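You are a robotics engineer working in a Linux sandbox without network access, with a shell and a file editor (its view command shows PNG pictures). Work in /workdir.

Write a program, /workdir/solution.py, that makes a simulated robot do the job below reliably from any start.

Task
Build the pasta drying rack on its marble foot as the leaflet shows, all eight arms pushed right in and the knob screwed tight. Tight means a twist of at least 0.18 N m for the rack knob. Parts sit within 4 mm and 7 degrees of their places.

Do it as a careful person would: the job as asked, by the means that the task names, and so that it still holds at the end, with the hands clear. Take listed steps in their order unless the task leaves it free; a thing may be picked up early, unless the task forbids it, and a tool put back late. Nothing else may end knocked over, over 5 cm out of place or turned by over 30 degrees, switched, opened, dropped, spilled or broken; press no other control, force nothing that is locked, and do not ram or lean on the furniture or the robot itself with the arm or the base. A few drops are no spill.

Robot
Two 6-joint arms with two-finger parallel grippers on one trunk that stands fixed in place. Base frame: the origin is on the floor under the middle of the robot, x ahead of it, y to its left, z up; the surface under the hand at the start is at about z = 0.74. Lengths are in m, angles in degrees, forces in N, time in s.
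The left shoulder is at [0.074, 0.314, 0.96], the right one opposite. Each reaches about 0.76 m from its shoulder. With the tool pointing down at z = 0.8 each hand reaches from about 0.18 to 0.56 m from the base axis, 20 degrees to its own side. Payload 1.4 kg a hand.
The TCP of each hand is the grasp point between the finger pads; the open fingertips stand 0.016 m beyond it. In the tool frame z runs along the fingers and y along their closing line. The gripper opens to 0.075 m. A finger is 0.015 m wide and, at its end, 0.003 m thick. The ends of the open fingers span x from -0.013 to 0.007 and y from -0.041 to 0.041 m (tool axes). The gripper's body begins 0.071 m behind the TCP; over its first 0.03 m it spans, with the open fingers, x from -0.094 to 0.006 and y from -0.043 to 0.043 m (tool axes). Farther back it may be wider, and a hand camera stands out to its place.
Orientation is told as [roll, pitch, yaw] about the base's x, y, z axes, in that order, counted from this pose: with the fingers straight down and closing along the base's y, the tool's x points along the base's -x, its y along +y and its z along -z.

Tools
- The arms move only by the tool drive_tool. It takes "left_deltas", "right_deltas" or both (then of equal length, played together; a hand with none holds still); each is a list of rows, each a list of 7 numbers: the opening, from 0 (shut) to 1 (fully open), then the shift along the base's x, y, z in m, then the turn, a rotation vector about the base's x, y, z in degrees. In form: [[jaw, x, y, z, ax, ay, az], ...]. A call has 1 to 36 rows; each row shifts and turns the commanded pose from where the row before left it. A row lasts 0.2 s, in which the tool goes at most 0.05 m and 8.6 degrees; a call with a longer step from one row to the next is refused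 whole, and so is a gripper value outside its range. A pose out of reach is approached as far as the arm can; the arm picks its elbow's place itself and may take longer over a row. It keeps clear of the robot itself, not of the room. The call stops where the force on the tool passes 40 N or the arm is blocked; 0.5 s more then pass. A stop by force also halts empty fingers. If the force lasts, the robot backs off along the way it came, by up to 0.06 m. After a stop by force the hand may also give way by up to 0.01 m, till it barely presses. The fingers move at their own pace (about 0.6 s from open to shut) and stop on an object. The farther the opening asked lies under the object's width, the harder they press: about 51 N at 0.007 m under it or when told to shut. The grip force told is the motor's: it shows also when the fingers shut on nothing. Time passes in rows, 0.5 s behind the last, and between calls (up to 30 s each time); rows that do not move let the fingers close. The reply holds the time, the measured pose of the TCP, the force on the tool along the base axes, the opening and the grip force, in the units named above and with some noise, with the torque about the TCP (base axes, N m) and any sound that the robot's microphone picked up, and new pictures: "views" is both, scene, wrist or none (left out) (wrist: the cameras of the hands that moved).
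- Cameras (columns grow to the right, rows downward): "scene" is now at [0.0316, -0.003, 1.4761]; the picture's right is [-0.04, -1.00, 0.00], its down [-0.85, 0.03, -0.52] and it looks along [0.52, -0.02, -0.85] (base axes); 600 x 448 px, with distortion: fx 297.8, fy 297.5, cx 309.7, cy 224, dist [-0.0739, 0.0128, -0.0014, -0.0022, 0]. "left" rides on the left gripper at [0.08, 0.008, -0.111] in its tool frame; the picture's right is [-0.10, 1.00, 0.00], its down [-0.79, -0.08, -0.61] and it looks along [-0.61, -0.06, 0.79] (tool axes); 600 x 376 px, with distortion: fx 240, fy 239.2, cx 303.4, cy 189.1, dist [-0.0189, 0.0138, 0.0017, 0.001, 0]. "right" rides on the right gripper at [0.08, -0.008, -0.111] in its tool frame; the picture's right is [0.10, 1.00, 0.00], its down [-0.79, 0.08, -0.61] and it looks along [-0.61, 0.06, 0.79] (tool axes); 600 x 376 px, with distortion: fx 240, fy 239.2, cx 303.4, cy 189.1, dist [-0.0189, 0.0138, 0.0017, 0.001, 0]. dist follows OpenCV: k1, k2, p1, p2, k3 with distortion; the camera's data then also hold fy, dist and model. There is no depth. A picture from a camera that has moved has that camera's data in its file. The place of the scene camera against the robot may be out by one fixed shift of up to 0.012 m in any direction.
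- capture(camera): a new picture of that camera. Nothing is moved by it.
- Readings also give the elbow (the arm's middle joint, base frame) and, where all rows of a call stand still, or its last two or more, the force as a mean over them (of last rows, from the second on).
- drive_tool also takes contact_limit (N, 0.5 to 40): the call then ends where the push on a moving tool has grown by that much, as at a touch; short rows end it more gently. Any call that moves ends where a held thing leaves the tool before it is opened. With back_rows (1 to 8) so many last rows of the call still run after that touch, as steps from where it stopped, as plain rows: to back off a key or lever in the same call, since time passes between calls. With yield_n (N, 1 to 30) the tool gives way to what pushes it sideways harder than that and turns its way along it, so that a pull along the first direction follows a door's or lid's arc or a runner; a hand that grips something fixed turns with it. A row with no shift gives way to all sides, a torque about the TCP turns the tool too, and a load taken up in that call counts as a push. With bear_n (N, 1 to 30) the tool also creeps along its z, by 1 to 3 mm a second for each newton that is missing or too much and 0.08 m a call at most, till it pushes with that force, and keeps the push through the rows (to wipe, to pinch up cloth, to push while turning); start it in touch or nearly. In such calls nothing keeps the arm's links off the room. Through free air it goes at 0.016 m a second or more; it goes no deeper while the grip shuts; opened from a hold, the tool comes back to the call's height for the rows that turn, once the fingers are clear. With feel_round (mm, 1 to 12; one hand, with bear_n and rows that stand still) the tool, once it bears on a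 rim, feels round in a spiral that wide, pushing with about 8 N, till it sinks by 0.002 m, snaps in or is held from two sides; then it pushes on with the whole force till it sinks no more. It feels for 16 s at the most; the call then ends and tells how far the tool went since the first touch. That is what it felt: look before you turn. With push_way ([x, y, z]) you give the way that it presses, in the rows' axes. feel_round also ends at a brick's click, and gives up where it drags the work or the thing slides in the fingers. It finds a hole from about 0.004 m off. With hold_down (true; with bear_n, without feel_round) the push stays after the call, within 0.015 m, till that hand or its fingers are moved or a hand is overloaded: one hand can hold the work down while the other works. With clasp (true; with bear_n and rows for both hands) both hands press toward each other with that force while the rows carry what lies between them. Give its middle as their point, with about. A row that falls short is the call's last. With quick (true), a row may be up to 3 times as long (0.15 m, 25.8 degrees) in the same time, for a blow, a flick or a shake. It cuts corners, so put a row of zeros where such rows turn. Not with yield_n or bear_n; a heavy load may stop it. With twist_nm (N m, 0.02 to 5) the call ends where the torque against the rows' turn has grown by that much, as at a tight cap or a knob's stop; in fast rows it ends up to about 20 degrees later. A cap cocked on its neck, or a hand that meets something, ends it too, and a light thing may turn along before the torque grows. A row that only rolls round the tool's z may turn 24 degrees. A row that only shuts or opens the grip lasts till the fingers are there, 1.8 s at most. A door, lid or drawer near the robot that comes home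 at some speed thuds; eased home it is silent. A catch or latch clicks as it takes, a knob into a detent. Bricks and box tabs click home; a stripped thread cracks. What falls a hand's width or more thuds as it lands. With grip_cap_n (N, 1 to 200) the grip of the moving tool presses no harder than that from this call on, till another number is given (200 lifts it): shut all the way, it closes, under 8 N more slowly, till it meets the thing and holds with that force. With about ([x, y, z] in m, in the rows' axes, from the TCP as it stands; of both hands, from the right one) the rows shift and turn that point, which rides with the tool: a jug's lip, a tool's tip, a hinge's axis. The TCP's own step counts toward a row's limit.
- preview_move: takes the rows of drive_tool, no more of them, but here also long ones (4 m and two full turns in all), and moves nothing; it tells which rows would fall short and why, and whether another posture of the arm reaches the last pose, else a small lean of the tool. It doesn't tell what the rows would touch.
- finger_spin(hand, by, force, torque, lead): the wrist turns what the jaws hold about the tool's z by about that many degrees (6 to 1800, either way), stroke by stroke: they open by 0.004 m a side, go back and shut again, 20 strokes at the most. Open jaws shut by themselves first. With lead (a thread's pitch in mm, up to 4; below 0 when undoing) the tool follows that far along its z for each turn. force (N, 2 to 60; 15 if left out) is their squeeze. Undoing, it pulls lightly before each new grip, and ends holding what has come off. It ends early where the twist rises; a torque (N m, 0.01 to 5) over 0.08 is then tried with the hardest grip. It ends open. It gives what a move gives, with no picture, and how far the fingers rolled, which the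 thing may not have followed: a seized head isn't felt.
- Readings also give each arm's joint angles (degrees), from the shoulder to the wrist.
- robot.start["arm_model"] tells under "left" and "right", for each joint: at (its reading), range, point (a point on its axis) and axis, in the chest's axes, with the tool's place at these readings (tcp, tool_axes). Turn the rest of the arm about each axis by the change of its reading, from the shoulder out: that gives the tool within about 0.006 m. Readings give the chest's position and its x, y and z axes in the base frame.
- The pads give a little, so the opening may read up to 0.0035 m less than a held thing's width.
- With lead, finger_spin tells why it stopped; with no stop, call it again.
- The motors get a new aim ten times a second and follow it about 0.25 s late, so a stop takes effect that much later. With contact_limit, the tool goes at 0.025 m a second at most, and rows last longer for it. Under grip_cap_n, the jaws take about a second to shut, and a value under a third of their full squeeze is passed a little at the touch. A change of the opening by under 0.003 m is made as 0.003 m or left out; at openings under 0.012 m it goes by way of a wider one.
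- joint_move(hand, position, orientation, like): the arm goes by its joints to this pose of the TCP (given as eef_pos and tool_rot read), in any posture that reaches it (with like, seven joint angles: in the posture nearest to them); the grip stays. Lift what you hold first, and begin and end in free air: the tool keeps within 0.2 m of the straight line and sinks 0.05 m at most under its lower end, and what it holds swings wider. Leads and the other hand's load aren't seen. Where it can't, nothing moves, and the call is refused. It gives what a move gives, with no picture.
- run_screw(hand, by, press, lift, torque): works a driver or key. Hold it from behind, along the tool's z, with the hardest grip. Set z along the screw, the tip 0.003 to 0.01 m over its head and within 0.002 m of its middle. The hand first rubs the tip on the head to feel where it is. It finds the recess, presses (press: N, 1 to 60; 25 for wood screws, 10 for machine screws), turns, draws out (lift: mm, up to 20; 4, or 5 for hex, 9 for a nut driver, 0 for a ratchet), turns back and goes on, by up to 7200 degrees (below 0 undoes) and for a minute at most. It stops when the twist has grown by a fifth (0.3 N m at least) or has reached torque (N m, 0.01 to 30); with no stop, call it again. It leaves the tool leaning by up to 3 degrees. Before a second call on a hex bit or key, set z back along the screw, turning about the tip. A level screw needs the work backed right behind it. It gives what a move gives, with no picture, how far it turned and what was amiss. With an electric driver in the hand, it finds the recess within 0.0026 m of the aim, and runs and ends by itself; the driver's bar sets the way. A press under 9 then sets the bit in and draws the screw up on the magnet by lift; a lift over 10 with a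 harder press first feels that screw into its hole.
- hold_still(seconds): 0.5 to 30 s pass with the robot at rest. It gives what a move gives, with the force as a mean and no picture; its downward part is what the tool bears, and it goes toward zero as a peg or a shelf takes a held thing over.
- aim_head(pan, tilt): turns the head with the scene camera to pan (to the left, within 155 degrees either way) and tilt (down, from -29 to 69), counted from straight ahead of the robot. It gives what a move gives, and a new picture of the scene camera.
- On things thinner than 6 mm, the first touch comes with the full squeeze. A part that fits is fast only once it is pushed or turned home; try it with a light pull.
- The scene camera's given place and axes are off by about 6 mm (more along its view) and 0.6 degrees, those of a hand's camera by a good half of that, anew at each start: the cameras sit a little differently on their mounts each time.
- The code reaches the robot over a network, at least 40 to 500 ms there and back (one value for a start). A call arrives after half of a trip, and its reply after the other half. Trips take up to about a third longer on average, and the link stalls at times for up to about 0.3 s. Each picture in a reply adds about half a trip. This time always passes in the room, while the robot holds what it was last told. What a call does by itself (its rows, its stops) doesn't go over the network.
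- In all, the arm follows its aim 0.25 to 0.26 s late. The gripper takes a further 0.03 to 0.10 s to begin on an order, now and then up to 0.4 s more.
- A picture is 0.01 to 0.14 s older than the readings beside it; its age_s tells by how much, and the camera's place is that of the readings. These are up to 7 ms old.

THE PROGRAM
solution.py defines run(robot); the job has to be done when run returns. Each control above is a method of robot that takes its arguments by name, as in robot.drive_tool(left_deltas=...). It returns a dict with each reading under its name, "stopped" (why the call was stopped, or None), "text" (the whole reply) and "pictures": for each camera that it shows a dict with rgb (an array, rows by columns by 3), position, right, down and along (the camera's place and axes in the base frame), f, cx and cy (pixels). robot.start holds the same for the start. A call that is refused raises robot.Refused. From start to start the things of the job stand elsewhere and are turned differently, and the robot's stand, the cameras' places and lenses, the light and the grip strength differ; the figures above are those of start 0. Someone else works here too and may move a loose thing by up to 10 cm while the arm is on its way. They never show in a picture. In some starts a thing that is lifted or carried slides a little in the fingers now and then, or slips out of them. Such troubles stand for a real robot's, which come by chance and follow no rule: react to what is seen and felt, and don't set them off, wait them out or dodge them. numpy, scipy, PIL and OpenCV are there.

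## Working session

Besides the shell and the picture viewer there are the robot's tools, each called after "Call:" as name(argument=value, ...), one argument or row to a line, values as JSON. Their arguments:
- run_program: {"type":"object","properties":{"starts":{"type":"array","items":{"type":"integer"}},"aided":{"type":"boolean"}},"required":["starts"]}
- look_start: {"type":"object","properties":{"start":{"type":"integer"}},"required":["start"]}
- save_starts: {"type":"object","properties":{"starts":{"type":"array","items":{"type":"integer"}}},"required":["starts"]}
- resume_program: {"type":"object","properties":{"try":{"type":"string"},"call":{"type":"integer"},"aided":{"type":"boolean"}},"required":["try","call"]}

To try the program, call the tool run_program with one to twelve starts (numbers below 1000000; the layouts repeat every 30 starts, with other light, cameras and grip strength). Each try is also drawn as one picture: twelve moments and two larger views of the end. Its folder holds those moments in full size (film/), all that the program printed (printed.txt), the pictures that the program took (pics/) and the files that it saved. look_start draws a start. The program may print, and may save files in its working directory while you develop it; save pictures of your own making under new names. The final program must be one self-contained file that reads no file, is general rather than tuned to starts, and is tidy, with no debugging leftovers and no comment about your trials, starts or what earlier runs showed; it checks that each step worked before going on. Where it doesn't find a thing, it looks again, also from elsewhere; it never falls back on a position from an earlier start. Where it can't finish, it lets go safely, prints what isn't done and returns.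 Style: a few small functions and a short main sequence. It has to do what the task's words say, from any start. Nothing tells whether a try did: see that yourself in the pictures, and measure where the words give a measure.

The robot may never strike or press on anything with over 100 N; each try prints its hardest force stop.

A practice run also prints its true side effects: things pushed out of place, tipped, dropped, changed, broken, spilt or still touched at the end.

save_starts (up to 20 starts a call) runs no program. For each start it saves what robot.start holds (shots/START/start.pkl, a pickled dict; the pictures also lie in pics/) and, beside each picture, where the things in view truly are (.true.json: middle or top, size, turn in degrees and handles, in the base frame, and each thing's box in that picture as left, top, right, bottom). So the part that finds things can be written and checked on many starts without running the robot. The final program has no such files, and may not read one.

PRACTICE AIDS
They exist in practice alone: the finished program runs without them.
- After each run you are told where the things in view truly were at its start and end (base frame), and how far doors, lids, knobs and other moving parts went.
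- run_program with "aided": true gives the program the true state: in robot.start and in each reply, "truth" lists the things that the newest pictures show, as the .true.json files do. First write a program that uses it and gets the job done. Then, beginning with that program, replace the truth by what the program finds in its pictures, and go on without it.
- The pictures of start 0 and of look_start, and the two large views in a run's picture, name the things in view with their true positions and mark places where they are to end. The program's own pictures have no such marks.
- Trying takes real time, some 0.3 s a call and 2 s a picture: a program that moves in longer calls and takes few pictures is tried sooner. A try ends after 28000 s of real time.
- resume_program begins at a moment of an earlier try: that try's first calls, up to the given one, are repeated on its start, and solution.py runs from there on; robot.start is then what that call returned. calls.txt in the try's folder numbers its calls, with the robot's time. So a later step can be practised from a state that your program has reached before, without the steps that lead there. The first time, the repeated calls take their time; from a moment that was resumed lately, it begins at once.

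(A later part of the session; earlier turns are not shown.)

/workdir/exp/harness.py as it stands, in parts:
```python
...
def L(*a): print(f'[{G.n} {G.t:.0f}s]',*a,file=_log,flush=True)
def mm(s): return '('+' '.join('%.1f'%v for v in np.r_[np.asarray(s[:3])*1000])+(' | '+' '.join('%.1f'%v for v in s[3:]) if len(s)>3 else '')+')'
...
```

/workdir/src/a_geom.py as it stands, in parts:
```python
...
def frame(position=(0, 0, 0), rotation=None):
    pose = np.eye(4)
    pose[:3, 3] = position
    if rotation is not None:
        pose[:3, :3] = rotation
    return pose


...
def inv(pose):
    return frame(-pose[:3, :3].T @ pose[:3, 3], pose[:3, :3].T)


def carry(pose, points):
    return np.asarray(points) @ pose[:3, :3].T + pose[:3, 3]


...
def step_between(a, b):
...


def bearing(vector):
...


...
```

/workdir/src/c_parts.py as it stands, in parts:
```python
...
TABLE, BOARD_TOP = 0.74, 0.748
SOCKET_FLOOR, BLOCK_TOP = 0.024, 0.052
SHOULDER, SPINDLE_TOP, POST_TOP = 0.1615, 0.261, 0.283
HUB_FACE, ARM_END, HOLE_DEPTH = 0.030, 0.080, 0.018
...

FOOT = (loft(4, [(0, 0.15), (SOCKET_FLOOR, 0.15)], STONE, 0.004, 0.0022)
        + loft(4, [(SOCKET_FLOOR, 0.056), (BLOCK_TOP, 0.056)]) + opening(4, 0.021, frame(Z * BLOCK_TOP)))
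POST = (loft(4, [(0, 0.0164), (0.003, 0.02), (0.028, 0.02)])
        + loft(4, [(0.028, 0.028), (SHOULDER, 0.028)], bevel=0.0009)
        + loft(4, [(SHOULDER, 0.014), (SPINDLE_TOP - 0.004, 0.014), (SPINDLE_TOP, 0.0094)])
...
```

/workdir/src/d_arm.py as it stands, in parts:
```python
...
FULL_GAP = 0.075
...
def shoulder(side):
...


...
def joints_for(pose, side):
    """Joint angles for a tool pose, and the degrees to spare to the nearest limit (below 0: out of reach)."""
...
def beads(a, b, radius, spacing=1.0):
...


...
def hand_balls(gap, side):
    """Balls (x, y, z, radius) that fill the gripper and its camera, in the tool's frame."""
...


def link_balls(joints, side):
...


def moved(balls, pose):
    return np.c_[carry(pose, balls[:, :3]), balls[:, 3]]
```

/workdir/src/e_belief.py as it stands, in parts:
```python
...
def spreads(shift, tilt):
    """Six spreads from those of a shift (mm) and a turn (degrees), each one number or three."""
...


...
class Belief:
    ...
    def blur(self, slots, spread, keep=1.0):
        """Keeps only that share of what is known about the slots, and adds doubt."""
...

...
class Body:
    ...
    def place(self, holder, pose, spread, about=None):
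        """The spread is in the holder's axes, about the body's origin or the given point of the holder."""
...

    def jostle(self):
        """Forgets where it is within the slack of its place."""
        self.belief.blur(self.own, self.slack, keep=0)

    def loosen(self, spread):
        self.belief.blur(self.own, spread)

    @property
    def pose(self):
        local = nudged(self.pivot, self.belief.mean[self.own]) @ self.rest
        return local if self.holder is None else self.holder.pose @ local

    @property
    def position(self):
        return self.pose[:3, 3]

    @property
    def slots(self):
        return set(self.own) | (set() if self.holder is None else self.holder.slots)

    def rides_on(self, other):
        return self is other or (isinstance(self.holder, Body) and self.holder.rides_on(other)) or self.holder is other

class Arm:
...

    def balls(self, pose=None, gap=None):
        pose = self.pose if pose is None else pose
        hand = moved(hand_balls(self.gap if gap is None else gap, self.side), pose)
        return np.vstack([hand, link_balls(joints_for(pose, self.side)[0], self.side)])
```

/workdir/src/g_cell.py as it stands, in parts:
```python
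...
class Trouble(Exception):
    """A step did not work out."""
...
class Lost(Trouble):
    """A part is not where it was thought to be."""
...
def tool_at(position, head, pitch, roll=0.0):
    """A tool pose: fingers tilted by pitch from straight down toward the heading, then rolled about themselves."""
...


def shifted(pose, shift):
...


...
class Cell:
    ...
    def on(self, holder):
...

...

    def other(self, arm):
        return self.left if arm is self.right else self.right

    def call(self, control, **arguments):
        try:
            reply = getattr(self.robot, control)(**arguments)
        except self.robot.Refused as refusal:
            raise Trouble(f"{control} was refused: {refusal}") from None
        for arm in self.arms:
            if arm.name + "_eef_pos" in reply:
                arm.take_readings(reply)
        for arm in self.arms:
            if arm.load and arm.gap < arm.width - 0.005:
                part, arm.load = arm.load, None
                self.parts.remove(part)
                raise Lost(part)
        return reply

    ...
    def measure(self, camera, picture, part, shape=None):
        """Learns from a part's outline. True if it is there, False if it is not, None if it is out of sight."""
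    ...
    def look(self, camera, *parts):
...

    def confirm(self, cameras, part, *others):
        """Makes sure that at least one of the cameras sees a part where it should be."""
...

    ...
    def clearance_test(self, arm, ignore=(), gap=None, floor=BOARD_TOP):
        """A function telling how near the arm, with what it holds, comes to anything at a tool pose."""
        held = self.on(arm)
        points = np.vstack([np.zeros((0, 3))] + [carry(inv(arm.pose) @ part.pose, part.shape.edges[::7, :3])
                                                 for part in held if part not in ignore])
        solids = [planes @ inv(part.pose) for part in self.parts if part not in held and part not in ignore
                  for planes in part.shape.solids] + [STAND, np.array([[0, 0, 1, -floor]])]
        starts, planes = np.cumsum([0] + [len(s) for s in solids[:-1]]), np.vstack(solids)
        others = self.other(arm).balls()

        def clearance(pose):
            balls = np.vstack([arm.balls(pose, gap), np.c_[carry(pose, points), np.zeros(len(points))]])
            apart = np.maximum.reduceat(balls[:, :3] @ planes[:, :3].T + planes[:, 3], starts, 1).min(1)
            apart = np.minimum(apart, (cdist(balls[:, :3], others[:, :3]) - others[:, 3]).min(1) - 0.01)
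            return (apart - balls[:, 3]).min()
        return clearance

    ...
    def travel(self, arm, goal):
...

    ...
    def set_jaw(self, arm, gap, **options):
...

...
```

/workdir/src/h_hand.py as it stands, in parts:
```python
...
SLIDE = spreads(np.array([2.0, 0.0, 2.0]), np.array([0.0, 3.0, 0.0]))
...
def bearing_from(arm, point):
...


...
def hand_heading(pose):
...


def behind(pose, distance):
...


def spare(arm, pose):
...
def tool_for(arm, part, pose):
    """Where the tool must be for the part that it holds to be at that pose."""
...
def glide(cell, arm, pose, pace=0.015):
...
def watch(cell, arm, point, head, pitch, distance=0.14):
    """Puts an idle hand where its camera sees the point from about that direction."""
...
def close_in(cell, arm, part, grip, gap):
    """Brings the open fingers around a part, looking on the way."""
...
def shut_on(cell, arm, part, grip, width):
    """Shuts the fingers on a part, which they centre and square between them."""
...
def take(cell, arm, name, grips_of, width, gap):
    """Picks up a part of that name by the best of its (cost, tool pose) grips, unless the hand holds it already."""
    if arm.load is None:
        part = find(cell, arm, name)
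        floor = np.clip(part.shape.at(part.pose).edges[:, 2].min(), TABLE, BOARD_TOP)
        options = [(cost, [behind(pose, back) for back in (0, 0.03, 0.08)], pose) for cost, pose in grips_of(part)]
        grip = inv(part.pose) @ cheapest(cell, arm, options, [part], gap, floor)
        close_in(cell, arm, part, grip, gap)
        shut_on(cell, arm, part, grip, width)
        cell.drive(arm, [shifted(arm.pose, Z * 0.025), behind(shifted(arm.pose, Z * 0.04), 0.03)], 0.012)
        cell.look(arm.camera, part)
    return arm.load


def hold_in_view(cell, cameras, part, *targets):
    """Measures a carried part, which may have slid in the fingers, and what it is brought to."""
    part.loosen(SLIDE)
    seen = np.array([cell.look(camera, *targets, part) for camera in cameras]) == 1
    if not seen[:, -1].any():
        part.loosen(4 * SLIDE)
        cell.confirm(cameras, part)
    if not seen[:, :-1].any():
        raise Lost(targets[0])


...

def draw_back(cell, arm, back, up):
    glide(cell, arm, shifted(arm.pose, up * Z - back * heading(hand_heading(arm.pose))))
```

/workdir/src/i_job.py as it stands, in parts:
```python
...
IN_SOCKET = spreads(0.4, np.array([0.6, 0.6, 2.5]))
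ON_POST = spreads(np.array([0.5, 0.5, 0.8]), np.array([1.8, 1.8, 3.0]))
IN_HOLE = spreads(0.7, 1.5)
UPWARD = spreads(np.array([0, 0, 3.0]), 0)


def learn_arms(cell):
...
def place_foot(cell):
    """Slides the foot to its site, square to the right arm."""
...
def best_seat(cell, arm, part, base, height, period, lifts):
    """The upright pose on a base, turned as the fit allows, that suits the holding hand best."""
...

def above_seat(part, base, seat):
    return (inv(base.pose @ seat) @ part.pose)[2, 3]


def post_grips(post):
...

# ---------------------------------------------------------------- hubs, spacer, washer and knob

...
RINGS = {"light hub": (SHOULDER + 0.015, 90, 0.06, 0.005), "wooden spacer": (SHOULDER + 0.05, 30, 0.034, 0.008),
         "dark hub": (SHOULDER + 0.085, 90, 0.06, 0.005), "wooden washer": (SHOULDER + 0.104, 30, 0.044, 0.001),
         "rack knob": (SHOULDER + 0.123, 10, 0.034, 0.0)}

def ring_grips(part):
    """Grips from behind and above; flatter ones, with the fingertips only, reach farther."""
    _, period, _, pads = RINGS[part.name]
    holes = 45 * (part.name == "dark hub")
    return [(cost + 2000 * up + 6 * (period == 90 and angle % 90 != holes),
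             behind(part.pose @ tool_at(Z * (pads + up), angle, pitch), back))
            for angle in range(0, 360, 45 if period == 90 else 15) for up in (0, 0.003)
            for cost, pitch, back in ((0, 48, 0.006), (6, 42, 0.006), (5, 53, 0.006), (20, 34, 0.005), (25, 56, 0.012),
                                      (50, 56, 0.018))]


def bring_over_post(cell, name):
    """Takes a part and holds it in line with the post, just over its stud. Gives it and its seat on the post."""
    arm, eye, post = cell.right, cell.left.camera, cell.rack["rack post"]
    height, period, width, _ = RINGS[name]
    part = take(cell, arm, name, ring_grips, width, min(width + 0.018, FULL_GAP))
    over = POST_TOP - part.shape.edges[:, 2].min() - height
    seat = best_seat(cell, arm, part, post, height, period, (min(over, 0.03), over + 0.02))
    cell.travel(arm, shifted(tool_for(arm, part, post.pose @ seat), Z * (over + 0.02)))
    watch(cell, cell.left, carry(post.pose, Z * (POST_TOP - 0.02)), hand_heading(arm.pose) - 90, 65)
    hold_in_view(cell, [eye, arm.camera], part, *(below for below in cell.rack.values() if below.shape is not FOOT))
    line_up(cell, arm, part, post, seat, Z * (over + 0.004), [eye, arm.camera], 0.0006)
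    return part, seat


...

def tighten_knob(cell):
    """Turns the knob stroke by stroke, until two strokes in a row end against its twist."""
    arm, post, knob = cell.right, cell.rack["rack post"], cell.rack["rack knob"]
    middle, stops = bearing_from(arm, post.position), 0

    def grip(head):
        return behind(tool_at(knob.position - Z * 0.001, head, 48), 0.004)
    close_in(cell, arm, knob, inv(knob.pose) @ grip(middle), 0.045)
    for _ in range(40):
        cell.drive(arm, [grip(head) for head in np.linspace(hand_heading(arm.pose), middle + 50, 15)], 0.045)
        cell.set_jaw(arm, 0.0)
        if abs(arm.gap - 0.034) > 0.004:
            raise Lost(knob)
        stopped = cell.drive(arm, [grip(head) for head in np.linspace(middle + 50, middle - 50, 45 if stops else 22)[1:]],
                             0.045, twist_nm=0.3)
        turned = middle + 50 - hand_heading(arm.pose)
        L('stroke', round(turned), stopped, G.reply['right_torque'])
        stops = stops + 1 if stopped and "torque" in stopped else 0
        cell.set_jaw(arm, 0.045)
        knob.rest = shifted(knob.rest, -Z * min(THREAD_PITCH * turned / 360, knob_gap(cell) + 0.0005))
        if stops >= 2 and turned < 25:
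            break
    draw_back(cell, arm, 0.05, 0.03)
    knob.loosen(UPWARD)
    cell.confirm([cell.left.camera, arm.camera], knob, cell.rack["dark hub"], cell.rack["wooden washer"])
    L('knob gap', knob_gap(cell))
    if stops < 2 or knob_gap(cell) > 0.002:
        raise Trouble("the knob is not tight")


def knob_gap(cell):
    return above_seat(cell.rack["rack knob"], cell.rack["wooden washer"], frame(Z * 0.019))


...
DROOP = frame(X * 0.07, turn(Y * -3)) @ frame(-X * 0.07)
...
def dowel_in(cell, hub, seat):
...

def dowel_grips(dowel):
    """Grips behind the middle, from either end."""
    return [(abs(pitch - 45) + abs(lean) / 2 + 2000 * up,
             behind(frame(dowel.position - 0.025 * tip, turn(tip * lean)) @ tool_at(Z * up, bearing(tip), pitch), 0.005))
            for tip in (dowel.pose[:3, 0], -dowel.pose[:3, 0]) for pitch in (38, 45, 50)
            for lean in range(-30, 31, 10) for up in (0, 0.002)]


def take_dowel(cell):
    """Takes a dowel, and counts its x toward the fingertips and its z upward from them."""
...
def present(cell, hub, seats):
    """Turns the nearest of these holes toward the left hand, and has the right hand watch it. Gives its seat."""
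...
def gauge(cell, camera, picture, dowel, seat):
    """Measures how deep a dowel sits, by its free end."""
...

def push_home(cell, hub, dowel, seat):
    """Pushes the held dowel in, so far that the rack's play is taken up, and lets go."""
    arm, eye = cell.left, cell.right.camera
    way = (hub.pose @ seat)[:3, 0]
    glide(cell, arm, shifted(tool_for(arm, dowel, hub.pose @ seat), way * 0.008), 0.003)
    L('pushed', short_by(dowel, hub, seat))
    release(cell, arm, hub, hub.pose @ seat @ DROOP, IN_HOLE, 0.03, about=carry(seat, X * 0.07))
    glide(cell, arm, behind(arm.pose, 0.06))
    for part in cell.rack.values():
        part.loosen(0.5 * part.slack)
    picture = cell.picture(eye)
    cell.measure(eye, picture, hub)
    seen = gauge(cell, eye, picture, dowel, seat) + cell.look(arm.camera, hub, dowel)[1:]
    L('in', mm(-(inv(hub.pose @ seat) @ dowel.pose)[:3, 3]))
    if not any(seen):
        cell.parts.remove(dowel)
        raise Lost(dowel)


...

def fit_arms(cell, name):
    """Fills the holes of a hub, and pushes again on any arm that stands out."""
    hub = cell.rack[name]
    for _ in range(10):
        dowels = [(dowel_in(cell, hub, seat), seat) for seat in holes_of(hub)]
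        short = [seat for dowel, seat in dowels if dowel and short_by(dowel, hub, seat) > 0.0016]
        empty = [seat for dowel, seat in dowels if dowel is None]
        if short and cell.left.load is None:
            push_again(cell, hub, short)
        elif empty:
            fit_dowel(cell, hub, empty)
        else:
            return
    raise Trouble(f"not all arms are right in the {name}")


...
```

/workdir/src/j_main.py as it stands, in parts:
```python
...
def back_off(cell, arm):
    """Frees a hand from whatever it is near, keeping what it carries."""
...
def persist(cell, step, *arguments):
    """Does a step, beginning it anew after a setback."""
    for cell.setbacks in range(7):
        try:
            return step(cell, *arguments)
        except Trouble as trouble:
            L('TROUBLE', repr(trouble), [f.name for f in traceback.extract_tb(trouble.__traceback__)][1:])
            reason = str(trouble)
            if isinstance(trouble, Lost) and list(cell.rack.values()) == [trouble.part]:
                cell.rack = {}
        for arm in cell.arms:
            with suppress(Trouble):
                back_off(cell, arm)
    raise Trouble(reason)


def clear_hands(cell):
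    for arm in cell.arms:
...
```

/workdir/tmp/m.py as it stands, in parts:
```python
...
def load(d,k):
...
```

```bash
cd /workdir && cat tmp/stiff.py | head -12; grep -h "out of reach" runs/*/log.txt | cut -c1-420 | sort -u | head -12
```

```text
exec(open('/workdir/tmp/base.py').read())
from scipy.optimize import least_squares
def raw(d):
    f=open(d+'/raw.pkl','rb'); R=[]
    for _ in range(5000):
        try: R.append(pickle.load(f))
        except EOFError: break
    return R
def rp(o,h): return frame(o[h+'_eef_pos'],Rotation.from_euler('xyz',o[h+'_tool_rot'],degrees=True).as_matrix()@TOOL_DOWN)
def jac(pose,side):
    _,p,a=linkage(joints_for(pose,side)[0],side); return np.vstack([np.cross(a,pose[:3,3]-p).T,a.T])
if __name__=='__main__':
[128 383s]     R 19r (-52.9 -42.0 -12.5 | 101.0 18.9 -17.9) -> (322.2 8.1 853.1) F[2.8, -0.5, 3.7] T[-0.15, 0.14, 0.11] gap 0.075    ["right hand out of reach, approached as far as the arm can: row 12 (row 12: the arm would meet the robot's body; short by 0.003 m and 3.0 degrees)"]
[136 406s]     R 7r (-29.2 -38.0 17.3 | 1.5 -5.4 0.8) -> (327.4 22.7 817.1) F[1.6, 1.4, 4.3] T[-0.05, 0.04, -0.12] gap 0.075    ["right hand out of reach, approached as far as the arm can: row 1 (row 1: the arm would meet the robot's body; short by 0.006 m and 1.0 degrees)"]
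[142 442s]     R 29r (-312.5 -51.0 -1.1 | 0.5 -0.5 14.9) -> (251.0 -179.1 917.2) F[2.7, -0.6, 1.6] T[0.04, -0.03, 0.02] gap 0.075    ["right hand out of reach, approached as far as the arm can: row 26 (row 26: the arm would meet the robot's body; short by 0.009 m and 0.0 degrees)"]
[142 442s] TROUBLE Trouble('the right arm was stopped: out of reach') ['fit_post', 'take', 'find', 'look_round', 'watch', 'travel']
[20 63s]     L 32r (-104.0 -244.5 -27.7 | 49.7 -3.8 37.7) -> (321.2 15.1 832.3) F[0.6, 1.1, 1.5] T[-0.01, 0.04, -0.03] gap 0.075    ["left hand out of reach, approached as far as the arm can: row 26 (row 26: the arm would meet the robot's body; short by 0.006 m and 2.0 degrees)"]
[21 62s]     L 30r (-159.4 -222.5 -24.5 | 40.2 -15.0 43.0) -> (319.9 -36.0 823.0) F[-0.3, 2.6, -0.5] T[-0.03, 0.06, 0.02] gap 0.075    ["left hand out of reach, approached as far as the arm can: row 20 (row 20: the arm would meet the robot's body; short by 0.006 m and 2.0 degrees)"]
[227 669s]     R 22r (-172.1 37.7 19.1 | -33.8 -29.1 -19.3) -> (324.9 -6.1 862.2) F[2.0, 0.0, 3.0] T[-0.09, 0.16, 0.16] gap 0.075    ["right hand out of reach, approached as far as the arm can: row 20 (row 20: the arm would meet the robot's body; short by 0.006 m and 2.0 degrees)"]
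[233 683s]     R 15r (-170.3 22.5 43.4 | -12.4 -20.7 -6.0) -> (324.9 -8.0 864.1) F[3.0, 1.5, -0.5] T[-0.08, 0.01, 0.0] gap 0.075    ["right hand out of reach, approached as far as the arm can: row 13 (row 13: the arm would meet the robot's body; short by 0.007 m and 1.0 degrees)"]
[25 75s]     L 31r (-133.5 -247.0 -40.2 | 39.0 0.9 45.9) -> (317.3 -7.5 833.2) F[0.7, -0.6, -0.3] T[-0.06, -0.01, -0.02] gap 0.0749    ["left hand out of reach, approached as far as the arm can: row 23 (row 23: the arm would meet the robot's body; short by 0.01 m and 3.0 degrees)"]
[254 502s]     R 29r (-189.9 -130.1 -198.5 | -23.0 4.5 -105.0) -> (272.4 -238.9 831.7) F[2.7, 2.1, -0.8] T[0.06, -0.01, -0.02] gap 0.0524    ["right hand out of reach, approached as far as the arm can: row 26 (row 26: the arm would meet the robot's body; short by 0.01 m and 4.0 degrees)"]
[256 504s]     R 6r (11.3 -35.6 -39.2 | -4.0 -7.2 -4.9) -> (272.4 -238.9 831.7) F[2.0, 1.1, -0.7] T[0.03, 0.03, 0.05] gap 0.0524    ["right hand out of reach, approached as far as the arm can: row 1 (row 1: the arm would meet the robot's body; short by 0.014 m and 2.0 degrees)"]
[258 505s]     R 8r (31.3 -53.0 -65.3 | -3.7 -7.1 -5.3) -> (272.3 -238.9 831.6) F[1.4, 1.3, -0.6] T[0.01, 0.06, 0.01] gap 0.0524    ["right hand out of reach, approached as far as the arm can: row 1 (row 1: the arm would meet the robot's body; short by 0.015 m and 2.0 degrees)"]
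```

```bash
cd /workdir && cat tmp/data.py; cat > tmp/t2.py <<'E'
exec(open('/workdir/tmp/base.py').read())
for d in (0.34,0.38,0.42,0.46,0.50,0.53):
  for hd in (0,30,90,180):
    print(d,hd,[int(min(joints_for(behind(tool_at((0.06+d,-0.3,0.773),hd,p),b),-1)[1] for b in (0,0.08))) for p in (-15,-12,-9,-6,-3,0,5,10)])
for d in (0.45,0.47,0.49,0.51):
    print('seat',d,[int(joints_for(tool_at((0.06+d,-0.3,0.765+0.018+0.11),0,90+p),-1)[1]) for p in (-15,-12,-9,-6,-3,0,5,10)])
E
python3 tmp/t2.py
```

```text
exec(open('/workdir/tmp/base.py').read())
def scenes():
    out={}
    for d in sorted(glob.glob('runs/009_start*')):
        o=pickle.load(open(d+'/log.pkl','rb'))[-1]
        o=[x for x in (o if isinstance(o,(tuple,list)) else [o]) if isinstance(x,dict) and 'pictures' in x][0]
        out[int(d.split('start')[1])]=(o['pictures']['scene'],o['truth'],None)
    for f in sorted(glob.glob('runs/*/scene.pkl')): out[int(f.split('start')[1].split('/')[0])]=pickle.load(open(f,'rb'))
    return out
0.34 0 [10, 15, 20, 25, 29, 34, 41, 48]
0.34 30 [14, 18, 22, 26, 30, 34, 41, 47]
0.34 90 [36, 36, 37, 37, 36, 35, 31, 28]
0.34 180 [-62, -62, -62, -62, -62, -62, -62, -62]
0.38 0 [0, 6, 12, 18, 23, 28, 37, 45]
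0.38 30 [5, 10, 15, 20, 25, 29, 36, 43]
0.38 90 [32, 32, 33, 33, 34, 34, 31, 28]
0.38 180 [-62, -62, -62, -62, -62, -62, -62, -62]
0.42 0 [-22, -13, 0, 8, 15, 21, 31, 40]
0.42 30 [-14, -4, 4, 11, 17, 22, 31, 39]
0.42 90 [26, 27, 28, 28, 29, 29, 29, 28]
0.42 180 [-62, -62, -62, -62, -62, -62, -62, -62]
0.46 0 [-61, -47, -33, -18, -5, 10, 23, 34]
0.46 30 [-48, -35, -22, -9, 3, 12, 23, 32]
0.46 90 [19, 20, 21, 21, 22, 22, 22, 21]
0.46 180 [-62, -62, -62, -62, -62, -62, -62, -62]
0.5 0 [-101, -86, -72, -57, -41, -26, 0, 25]
0.5 30 [-87, -74, -61, -48, -34, -21, 2, 23]
0.5 90 [6, 7, 9, 9, 10, 11, 11, 10]
0.5 180 [-62, -62, -62, -62, -62, -62, -62, -62]
0.53 0 [-130, -116, -101, -86, -71, -55, -28, -1]
0.53 30 [-117, -104, -91, -77, -63, -50, -26, -3]
0.53 90 [-22, -20, -18, -16, -15, -14, -13, -13]
0.53 180 [-62, -62, -62, -62, -62, -62, -62, -62]
seat 0.45 [29, 23, 16, 9, 2, -4, -15, -25]
seat 0.47 [32, 26, 19, 12, 5, 0, -11, -21]
seat 0.49 [34, 28, 21, 15, 8, 2, -7, -17]
seat 0.51 [36, 30, 24, 18, 11, 5, -4, -13]
```

```bash
cd /workdir && python3 - <<'E'
import re
def sub(f,a,b,n=1):
    s=open(f).read(); assert s.count(a)>=1,(f,a); open(f,'w').write(s.replace(a,b) if n==0 else s.replace(a,b,n))
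f='src/c_parts.py'
sub(f,"SOCKET_FLOOR, BLOCK_TOP = 0.024, 0.052\nSHOULDER, SPINDLE_TOP, POST_TOP = 0.1615, 0.261, 0.283","PLATE_TOP, SOCKET_FLOOR, BLOCK_TOP = 0.024, 0.025, 0.052\nTENON, SHOULDER, SPINDLE_TOP, POST_TOP = 0.0285, 0.1625, 0.262, 0.283")
sub(f,"[(0, 0.15), (SOCKET_FLOOR, 0.15)]","[(0, 0.15), (PLATE_TOP, 0.15)]")
sub(f,"[(SOCKET_FLOOR, 0.056), (BLOCK_TOP","[(PLATE_TOP, 0.056), (BLOCK_TOP")
sub(f,"(0.003, 0.02), (0.028, 0.02)]","(0.003, 0.02), (TENON, 0.02)]")
sub(f,"[(0.028, 0.028), (SHOULDER","[(TENON, 0.028), (SHOULDER")

f='src/e_belief.py'
sub(f,'''    @property
    def slots(self):
        return set(self.own) |''','''    @property
    def offset(self):
        """How far it is from where it was placed, in its holder's axes."""
        return self.belief.mean[self.own][:3]

    @property
    def slots(self):
        return set(self.own) |''')

f='src/g_cell.py'
sub(f,'''                part, arm.load = arm.load, None
                self.parts.remove(part)
                raise Lost(part)
''','''                part, arm.load = arm.load, None
                self.forget(part)
                raise Lost(part)
''')
sub(f,'''    def other(self, arm):''','''    def forget(self, part):
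        gone = self.on(part)
        self.parts = [other for other in self.parts if other not in gone]
        self.rack = {name: other for name, other in self.rack.items() if other not in gone}

    def other(self, arm):''')
sub(f,"                self.parts.remove(part)\n            elif","                self.forget(part)\n            elif")
sub(f,'''        others = self.other(arm).balls()

        def clearance(pose):
            balls = np.vstack([arm.balls(pose, gap), np.c_[carry(pose, points), np.zeros(len(points))]])
            apart = np.maximum.reduceat(balls[:, :3] @ planes[:, :3].T + planes[:, 3], starts, 1).min(1)
            apart = np.minimum(apart, (cdist(balls[:, :3], others[:, :3]) - others[:, 3]).min(1) - 0.01)
            return (apart - balls[:, 3]).min()
''','''        others = np.vstack([self.other(arm).balls() + [0, 0, 0, 0.01], column_balls(-arm.side)])
        hand = np.vstack([hand_balls(arm.gap if gap is None else gap, arm.side), np.c_[points, np.zeros(len(points))]])

        def clearance(pose):
            ends = moved(hand, pose)
            balls = np.vstack([ends, link_balls(joints_for(pose, arm.side)[0], arm.side)])
            apart = np.maximum.reduceat(balls[:, :3] @ planes[:, :3].T + planes[:, 3], starts, 1).min(1) - balls[:, 3]
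            return min(apart.min(), room_between(balls, others), room_between(ends, column_balls(arm.side)))
''')
f='src/d_arm.py'
sub(f,'''def moved(balls, pose):''','''def column_balls(side):
    return beads(shoulder(side) - Z * 0.09, shoulder(side) + Z * 0.02, 0.068)


def room_between(balls, others):
    return (cdist(balls[:, :3], others[:, :3]) - others[:, 3] - balls[:, 3:]).min()


def moved(balls, pose):''')
f='src/e_belief.py'
sub(f,'''    def balls(self, pose=None, gap=None):
        pose = self.pose if pose is None else pose
        hand = moved(hand_balls(self.gap if gap is None else gap, self.side), pose)
        return np.vstack([hand, link_balls(joints_for(pose, self.side)[0], self.side)])''','''    def balls(self):
        hand = moved(hand_balls(self.gap, self.side), self.pose)
        return np.vstack([hand, link_balls(joints_for(self.pose, self.side)[0], self.side)])''')

f='src/h_hand.py'
s=open(f).read()
a=s.index('def hold_in_view'); b=s.index('def draw_back')
s=s[:a]+'''def hold_in_view(cell, cameras, part):
    """Measures the rack and a carried part, which may have slid in the fingers."""
    part.loosen(SLIDE)
    seen = np.array([cell.look(camera, *cell.rack.values(), part) for camera in cameras]) == 1
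    if not seen[:, -1].any():
        part.loosen(4 * SLIDE)
        cell.confirm(cameras, part)
    if not seen[:, :-1].any():
        raise Lost(cell.rack["marble foot"])


class Fitting:
    """The part in a hand and its seat on a base. It goes in along a way; its tip meets the base `mouth` short of the seat."""

    def __init__(self, arm, base, seat, mouth, way=-Z, tip=0 * Z):
        self.arm, self.part, self.base, self.seat, self.mouth, self.way, self.tip = arm, arm.load, base, seat, mouth, way, tip
        self.aim = np.zeros(3)

    def tool(self, short):
        """The tool's pose when the part is that far short of its seat."""
        return tool_for(self.arm, self.part, self.base.pose @ self.seat @ frame(self.aim - self.way * short))

    def miss(self):
        """How far the tip is short of its seat, and how far it is off its way."""
        tip = carry(inv(self.base.pose @ self.seat) @ self.part.pose, self.tip) - self.tip - self.aim
        return -tip @ self.way, np.linalg.norm(np.cross(tip, self.way))


def line_up(cell, fitting, cameras, within):
    """Brings a part to the mouth of its seat. The steps all go one way, so the joints' friction doesn't put it aside."""
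    arm = fitting.arm
    fitting.aim = np.cross(fitting.way, cell.random.normal(0, 0.0003 * min(cell.setbacks, 3), 3))
    for _ in range(3):
        for ahead, looks in ((0.019, False), (0.012, True), (0.007, False), (0.003, True)):
            glide(cell, arm, fitting.tool(fitting.mouth + ahead))
            if looks:
                hold_in_view(cell, cameras, fitting.part)
        L('line up', mm(fitting.miss()), mm(step_between(arm.pose, fitting.tool(fitting.mouth + ahead))))
        if fitting.miss()[1] < within:
            return
    if fitting.miss()[1] > within + 0.001:
        raise Trouble(f"the {fitting.part.name} could not be lined up")


def lead_in(cell, fitting, eye, short, slack):
    """Moves a part from the mouth until it is that far short of its seat. Backs out if it is seen to lag by more than the slack."""
    arm = fitting.arm
    glide(cell, arm, fitting.tool(fitting.mouth - 0.002), 0.003)
    glide(cell, arm, fitting.tool(short), 0.003)
    shaken(cell, arm)
    hold_in_view(cell, [eye], fitting.part)
    L('to go', short, mm(fitting.miss()))
    if fitting.miss()[0] > short + slack:
        glide(cell, arm, fitting.tool(fitting.mouth + 0.02), 0.008)
        shaken(cell, arm)
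        raise Trouble(f"the {fitting.part.name} caught on the way in")


def shaken(cell, arm):
    """Allows for what a touch does to the rack, whose parts have play, and to the arm."""
    cell.belief.blur(arm.play, 0.5 * arm.PLAY)
    for part in cell.rack.values():
        part.loosen(0.5 * part.slack)


def release(cell, arm, holder, pose, spread, gap, about=None):
    """Opens the fingers, and notes where the part should come to rest."""
    arm.load.place(holder, pose, spread, about)
    arm.load = None
    cell.set_jaw(arm, gap)


'''+s[b:]
open(f,'w').write(s)

f='src/i_job.py'
s=open(f).read()
a=s.index('def above_seat'); b=s.index('# ---------------------------------------------------------------- hubs, spacer')
s=s[:a]+'''def post_grips(cell, post):
    """Grips between the cradles, leaning so that the arm can also stand the post up."""
    foot = cell.rack["marble foot"]
    for along in (0.104, 0.112):
        for pitch in (-12, -9, -6, -4):
            upright = tool_at(foot.position + Z * (POST_DROP + SOCKET_FLOOR + along),
                              bearing_from(cell.right, foot.position), 90 + pitch)
            if (reach := spare(cell.right, upright)) > 3:
                yield 3 * max(0, 14 - reach), tool_at(carry(post.pose, Z * along) + Z * 0.001, bearing(post.pose[:3, 2]), pitch)


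def fit_post(cell):
    """Sets the post's tenon into the socket, and lets it slide home between loose fingers."""
    if not cell.rack:
        place_foot(cell)
    arm, eye, foot = cell.right, cell.left.camera, cell.rack["marble foot"]
    if "rack post" not in cell.rack:
        post = take(cell, arm, "rack post", post_grips, 0.028, 0.042)
        seat = best_seat(cell, arm, post, foot, SOCKET_FLOOR, 90, (POST_DROP, 0.06))
        fitting = Fitting(arm, foot, seat, BLOCK_TOP - SOCKET_FLOOR)
        cell.travel(arm, fitting.tool(0.06))
        watch(cell, cell.left, foot.position + Z * 0.085, hand_heading(arm.pose) - 90, 40)
        hold_in_view(cell, [eye, arm.camera], post)
        line_up(cell, fitting, [eye], 0.001)
        lead_in(cell, fitting, eye, POST_DROP, 0.008)
        let_settle(cell, fitting, IN_SOCKET, 0.036, 0.06)
    check_seated(cell, cell.rack["rack post"])


def let_settle(cell, fitting, spread, *gaps):
    """Lets a part go, to slide onto its seat, and takes the hand away."""
    cell.rack[fitting.part.name] = fitting.part
    release(cell, fitting.arm, fitting.base, fitting.base.pose @ fitting.seat, spread, gaps[0])
    for gap in gaps[1:]:
        cell.set_jaw(fitting.arm, gap)
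    draw_back(cell, fitting.arm, 0.055, 0.03)


def check_seated(cell, part):
    part.loosen(UPWARD)
    cell.confirm([cell.left.camera, cell.right.camera], part, *(other for other in cell.rack.values() if other is not part))
    L('seated', mm(part.offset))
    if part.offset[2] > 0.003:
        raise Trouble(f"the {part.name} is not down on its seat")


'''+s[b:]
s=s.replace('''UPWARD = spreads(np.array([0, 0, 3.0]), 0)
''','''UPWARD = spreads(np.array([0, 0, 3.0]), 0)
POST_DROP = 0.015
''')
a=s.index('def bring_over_post'); b=s.index('def tighten_knob')
s=s[:a]+'''def bring_over_post(cell, name, rise=0.0):
    """Takes a part and holds it in line with the post, just over its stud."""
    arm, eye, post = cell.right, cell.left.camera, cell.rack["rack post"]
    height, period, width, _ = RINGS[name]
    part = take(cell, arm, name, ring_grips, width, min(width + 0.018, FULL_GAP))
    mouth = POST_TOP - part.shape.edges[:, 2].min() - height - rise
    seat = best_seat(cell, arm, part, post, height + rise, period, (min(mouth, 0.03), mouth + 0.025))
    fitting = Fitting(arm, post, seat, mouth)
    cell.travel(arm, fitting.tool(mouth + 0.025))
    watch(cell, cell.left, carry(post.pose, Z * (POST_TOP - 0.02)), hand_heading(arm.pose) - 90, 65)
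    hold_in_view(cell, [eye, arm.camera], part)
    line_up(cell, fitting, [eye, arm.camera], 0.0007)
    return fitting


def slip_on(cell, name):
    """Leads a ring down the post as far as the hand has room, and lets it go."""
    arm = cell.right
    if name not in cell.rack:
        fitting = bring_over_post(cell, name)
        clearance = cell.clearance_test(arm, [fitting.part])
        lowest = next((up for up in np.arange(0.001, 0.06, 0.002) if clearance(fitting.tool(up)) > 0.002), 0.06)
        lead_in(cell, fitting, cell.left.camera, min(lowest, fitting.mouth - 0.012), 0.007)
        let_settle(cell, fitting, ON_POST, min(arm.width + 0.02, FULL_GAP))
    check_seated(cell, cell.rack[name])


def set_knob(cell):
    """Sets the knob onto the stud, down to where its thread begins."""
    if "rack knob" not in cell.rack:
        fitting = bring_over_post(cell, "rack knob", 0.008)
        lead_in(cell, fitting, cell.left.camera, -0.003, 0.0055)
        let_settle(cell, fitting, spreads(0.5, 1.0), 0.045)
    check_seated(cell, cell.rack["rack knob"])


'''+s[b:]
s=s.replace('''    return above_seat(cell.rack["rack knob"], cell.rack["wooden washer"], frame(Z * 0.019))''','''    return (inv(cell.rack["wooden washer"].pose) @ cell.rack["rack knob"].pose)[2, 3] - 0.019''')
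s=s.replace("def ring_grips(part):","def ring_grips(_, part):").replace("def dowel_grips(dowel):","def dowel_grips(_, dowel):")
s=s.replace("for lean in range(-30, 31, 10) for up in (0, 0.002)]","for lean in range(-30, 31, 10) for up in (0, 0.002, 0.005, 0.008)]")
a=s.index('def push_home'); b=s.index('def fit_arms')
s=s[:a]+'''def push_home(cell, fitting):
    """Pushes the held dowel in, so far that the rack's play is taken up, and lets go."""
    arm, eye, hub, dowel, seat = cell.left, cell.right.camera, fitting.base, fitting.part, fitting.seat
    glide(cell, arm, fitting.tool(-0.008), 0.003)
    L('pushed', mm(fitting.miss()))
    release(cell, arm, hub, hub.pose @ seat @ DROOP, IN_HOLE, 0.03, about=carry(seat, X * 0.07))
    glide(cell, arm, behind(arm.pose, 0.06))
    shaken(cell, arm)
    picture = cell.picture(eye)
    cell.measure(eye, picture, hub)
    seen = gauge(cell, eye, picture, dowel, seat) + cell.look(arm.camera, hub, dowel)[1:]
    L('in', mm(-(inv(hub.pose @ seat) @ dowel.pose)[:3, 3]))
    if not any(seen):
        cell.forget(dowel)
        raise Lost(dowel)


def fit_dowel(cell, hub, seats):
    arm, eye = cell.left, cell.right.camera
    dowel = take_dowel(cell)
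    fitting = Fitting(arm, hub, present(cell, hub, seats), HOLE_DEPTH, X, X * ARM_END)
    cell.travel(arm, shifted(fitting.tool(0.06), Z * 0.02))
    hold_in_view(cell, [arm.camera, eye], dowel)
    line_up(cell, fitting, [arm.camera, eye], 0.001)
    lead_in(cell, fitting, eye, 0.005, 0.008)
    push_home(cell, fitting)
    cell.setbacks = 0


def push_again(cell, hub, seats):
    arm, seat = cell.left, present(cell, hub, seats)
    dowel, grip = dowel_in(cell, hub, seat), behind(tool_at(-0.025 * X, 0, 45), 0.005)
    close_in(cell, arm, dowel, grip, 0.03)
    shut_on(cell, arm, dowel, grip, 0.012)
    cell.look(arm.camera, dowel)
    push_home(cell, Fitting(arm, hub, seat, HOLE_DEPTH, X, X * ARM_END))


'''+s[b:]
s=s.replace("                cell.parts.remove(dowel)","                cell.forget(dowel)")
open(f,'w').write(s)
sub('src/h_hand.py',"for cost, pose in grips_of(part)]","for cost, pose in grips_of(cell, part)]")
sub('src/j_main.py','''    for cell.setbacks in range(7):
        try:''','''    cell.setbacks = 0
    for _ in range(20):
        try:''')
sub('src/j_main.py','''            with suppress(Trouble):
                back_off(cell, arm)
    raise''','''            with suppress(Trouble):
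                back_off(cell, arm)
        cell.setbacks += 1
        if cell.setbacks > 6:
            break
    raise''')
E
python3 build.py exp/harness.py exp/full.py && echo ok
cat > tmp/s.sh <<'E'
#!/bin/bash
# s.sh RUN [pattern]: key lines of each try of a run
for d in runs/$1_start*; do echo "#### $d"; grep -E "${2:-=== step|TROUBLE|line up|to go|seated|pushed|\] in |knob gap|check |TRUE|heard}" $d/log.txt | cut -c1-${3:-170}; done
E
chmod +x tmp/s.sh
```

```text
ok
```

Call:
run_program(
  starts=[146,139,137,148],
  aided=true,
)

```text
start 146: the program ran to its end; ended at 1600 s after 885 calls; force stops 0; side effects: none; picture: runs/030_start146/film.png
truly, at the start (base frame, m): marble foot middle [0.551, -0.082, 0.766], turned -103.0 degrees; rack post middle [0.452, -0.373, 0.772], turned -93.0 degrees; light hub middle [0.582, -0.46, 0.763], turned -93.0 degrees; rack arm middle [0.326, 0.23, 0.764], turned -90.0 degrees; rack arm middle [0.362, 0.23, 0.764], turned -90.0 degrees; rack arm middle [0.402, 0.23, 0.764], turned -90.0 degrees; rack arm middle [0.44, 0.23, 0.764], turned -90.0 degrees; dark hub middle [0.479, -0.519, 0.763], turned -93.0 degrees; rack arm middle [0.478, 0.23, 0.764], turned -90.0 degrees; rack arm middle [0.516, 0.23, 0.764], turned -90.0 degrees; rack arm middle [0.554, 0.231, 0.764], turned -90.0 degrees; rack arm middle [0.592, 0.231, 0.764], turned -90.0 degrees; wooden spacer middle [0.307, -0.292, 0.76], turned 154.0 degrees; wooden washer middle [0.405, -0.505, 0.76], turned 87.0 degrees; rack knob middle [0.345, -0.42, 0.763], turned -112.0 degrees; arm board middle [0.458, 0.23, 0.751], turned -90.0 degrees
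truly, at the end (base frame, m): marble foot middle [0.479, -0.1, 0.766], turned 156.0 degrees; rack post middle [0.479, -0.1, 0.906], turned 154.0 degrees; light hub middle [0.479, -0.1, 0.942], turned 153.0 degrees; rack arm middle [0.563, -0.141, 0.939], turned 154.0 degrees; rack arm middle [0.439, -0.184, 0.939], turned 64.0 degrees; rack arm middle [0.395, -0.06, 0.939], turned -25.0 degrees; rack arm middle [0.519, -0.017, 0.939], turned -115.0 degrees; dark hub middle [0.479, -0.1, 1.012], turned 152.0 degrees; rack arm middle [0.567, -0.071, 1.009], turned -161.0 degrees; rack arm middle [0.504, -0.19, 1.008], turned 105.0 degrees; rack arm middle [0.392, -0.13, 1.009], turned 19.0 degrees; rack arm middle [0.451, -0.012, 1.009], turned -72.0 degrees; wooden spacer middle [0.479, -0.101, 0.977], turned 41.0 degrees; wooden washer middle [0.478, -0.1, 1.031], turned 125.0 degrees; rack knob middle [0.479, -0.1, 1.05], turned -32.0 degrees; hub board middle [0.448, -0.448, 0.753], turned -93.0 degrees
done

start 139: the program ran to its end; ended at 1935 s after 995 calls; force stops 0; side effects: none; picture: runs/030_start139/film.png
truly, at the start (base frame, m): marble foot middle [0.487, 0.049, 0.766], turned -126.0 degrees; rack post middle [0.5, -0.205, 0.772], turned -90.0 degrees; light hub middle [0.775, -0.368, 0.755], turned 127.0 degrees; rack arm middle [0.362, 0.339, 0.764], turned -93.0 degrees; rack arm middle [0.398, 0.338, 0.764], turned -93.0 degrees; rack arm middle [0.438, 0.335, 0.764], turned -93.0 degrees; rack arm middle [0.476, 0.333, 0.764], turned -93.0 degrees; dark hub middle [0.535, -0.35, 0.763], turned -90.0 degrees; rack arm middle [0.514, 0.331, 0.764], turned -93.0 degrees; rack arm middle [0.552, 0.329, 0.764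], turned -93.0 degrees; rack arm middle [0.59, 0.327, 0.764], turned -93.0 degrees; rack arm middle [0.628, 0.325, 0.764], turned -93.0 degrees; wooden spacer middle [0.569, -0.14, 0.76], turned 147.0 degrees; wooden washer middle [0.46, -0.34, 0.76], turned 90.0 degrees; rack knob middle [0.328, -0.298, 0.76], turned -60.0 degrees; hub board middle [0.5, -0.28, 0.753], turned -90.0 degrees
truly, at the end (base frame, m): marble foot middle [0.378, 0.035, 0.766], turned 84.0 degrees; rack post middle [0.378, 0.036, 0.906], turned 172.0 degrees; light hub middle [0.378, 0.035, 0.942], turned 80.0 degrees; rack arm middle [0.469, 0.02, 0.939], turned -9.0 degrees; rack arm middle [0.362, -0.056, 0.939], turned -100.0 degrees; rack arm middle [0.286, 0.051, 0.939], turned 170.0 degrees; rack arm middle [0.392, 0.127, 0.939], turned 81.0 degrees; dark hub middle [0.378, 0.036, 1.012], turned 168.0 degrees; rack arm middle [0.454, 0.089, 1.008], turned 36.0 degrees; rack arm middle [0.426, -0.045, 1.008], turned -60.0 degrees; rack arm middle [0.301, -0.017, 1.009], turned -145.0 degrees; rack arm middle [0.327, 0.113, 1.009], turned 123.0 degrees; wooden spacer middle [0.378, 0.036, 0.977], turned 76.0 degrees; wooden washer middle [0.378, 0.036, 1.031], turned 158.0 degrees; rack knob middle [0.378, 0.036, 1.05], turned -44.0 degrees
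done

start 137: the program ran to its end; ended at 258 s after 122 calls; force stops 0; side effects: pasta post is still touched; picture: runs/030_start137/film.png
truly, at the start (base frame, m): marble foot middle [0.486, -0.157, 0.766], turned -55.0 degrees; rack post middle [0.5, -0.405, 0.772], turned -90.0 degrees; light hub middle [0.625, -0.56, 0.763], turned 50.0 degrees; rack arm middle [0.387, 0.131, 0.764], turned -92.0 degrees; rack arm middle [0.423, 0.129, 0.764], turned -92.0 degrees; rack arm middle [0.463, 0.128, 0.764], turned -92.0 degrees; rack arm middle [0.501, 0.126, 0.764], turned -92.0 degrees; dark hub middle [0.366, -0.571, 0.763], turned 82.0 degrees; rack arm middle [0.539, 0.124, 0.764], turned -92.0 degrees; rack arm middle [0.577, 0.123, 0.764], turned -92.0 degrees; rack arm middle [0.615, 0.121, 0.764], turned -92.0 degrees; rack arm middle [0.653, 0.12, 0.764], turned -92.0 degrees; wooden spacer middle [0.52, -0.475, 0.768], turned -142.0 degrees; wooden washer middle [0.46, -0.54, 0.76], turned 90.0 degrees; rack knob middle [0.381, -0.335, 0.755], turned 57.0 degrees; hub board middle [0.5, -0.48, 0.753], turned -90.0 degrees
truly, at the end (base frame, m): marble foot middle [0.501, -0.159, 0.766], turned -69.0 degrees; rack post middle [0.5, -0.162, 0.991], turned -69.0 degrees; light hub middle [0.625, -0.56, 0.763], turned 50.0 degrees; rack arm middle [0.387, 0.131, 0.764], turned -92.0 degrees; rack arm middle [0.423, 0.129, 0.764], turned -92.0 degrees; rack arm middle [0.463, 0.128, 0.764], turned -92.0 degrees; rack arm middle [0.501, 0.126, 0.764], turned -92.0 degrees; dark hub middle [0.366, -0.571, 0.763], turned 82.0 degrees; rack arm middle [0.539, 0.124, 0.764], turned -92.0 degrees; wooden spacer middle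 [0.52, -0.475, 0.768], turned -142.0 degrees; wooden washer middle [0.46, -0.54, 0.76], turned 90.0 degrees; rack knob middle [0.381, -0.335, 0.755], turned 57.0 degrees; arm board middle [0.519, 0.125, 0.751], turned -92.0 degrees; hub board middle [0.5, -0.48, 0.753], turned -90.0 degrees
EXC Trouble('the right arm has no way to reach there')

start 148: the program ran to its end; ended at 495 s after 353 calls; force stops 0; side effects: pasta board a is still touched; picture: runs/030_start148/film.png
truly, at the start (base frame, m): marble foot middle [0.495, -0.003, 0.766], turned -84.0 degrees; rack post middle [0.497, -0.326, 0.772], turned -94.0 degrees; light hub middle [0.774, -0.323, 0.755], turned -54.0 degrees; rack arm middle [0.375, 0.211, 0.764], turned -79.0 degrees; rack arm middle [0.41, 0.218, 0.764], turned -79.0 degrees; rack arm middle [0.45, 0.226, 0.764], turned -79.0 degrees; rack arm middle [0.487, 0.234, 0.764], turned -79.0 degrees; dark hub middle [0.523, -0.473, 0.763], turned -94.0 degrees; rack arm middle [0.524, 0.241, 0.764], turned -79.0 degrees; rack arm middle [0.561, 0.249, 0.764], turned -79.0 degrees; rack arm middle [0.599, 0.256, 0.764], turned -79.0 degrees; rack arm middle [0.636, 0.263, 0.764], turned -79.0 degrees; wooden spacer middle [0.496, -0.246, 0.76], turned 174.0 degrees; wooden washer middle [0.449, -0.458, 0.76], turned 86.0 degrees; rack knob middle [0.352, -0.439, 0.763], turned 109.0 degrees; hub board middle [0.492, -0.4, 0.753], turned -94.0 degrees
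truly, at the end (base frame, m): marble foot middle [0.447, -0.105, 0.766], turned 165.0 degrees; rack post middle [0.446, -0.111, 0.907], turned 165.0 degrees; light hub middle [0.446, -0.112, 0.943], turned -105.0 degrees; rack arm middle [0.535, -0.136, 0.938], turned 165.0 degrees; rack arm middle [0.423, -0.201, 0.933], turned 76.0 degrees; rack arm middle [0.366, 0.018, 0.936], turned -105.0 degrees; rack arm middle [0.398, 0.013, 0.917], turned -105.0 degrees; dark hub middle [0.523, -0.473, 0.763], turned -94.0 degrees; rack arm middle [0.43, 0.005, 0.897], turned -105.0 degrees; rack arm middle [0.461, -0.002, 0.877], turned -105.0 degrees; rack arm middle [0.493, -0.008, 0.857], turned -105.0 degrees; rack arm middle [0.524, -0.016, 0.837], turned -105.0 degrees; wooden spacer middle [0.496, -0.246, 0.76], turned 174.0 degrees; wooden washer middle [0.449, -0.458, 0.76], turned 86.0 degrees; rack knob middle [0.352, -0.439, 0.763], turned 109.0 degrees; arm board middle [0.407, 0.012, 0.897], turned -105.0 degrees
EXC Trouble('the light hub is not where it was')
```

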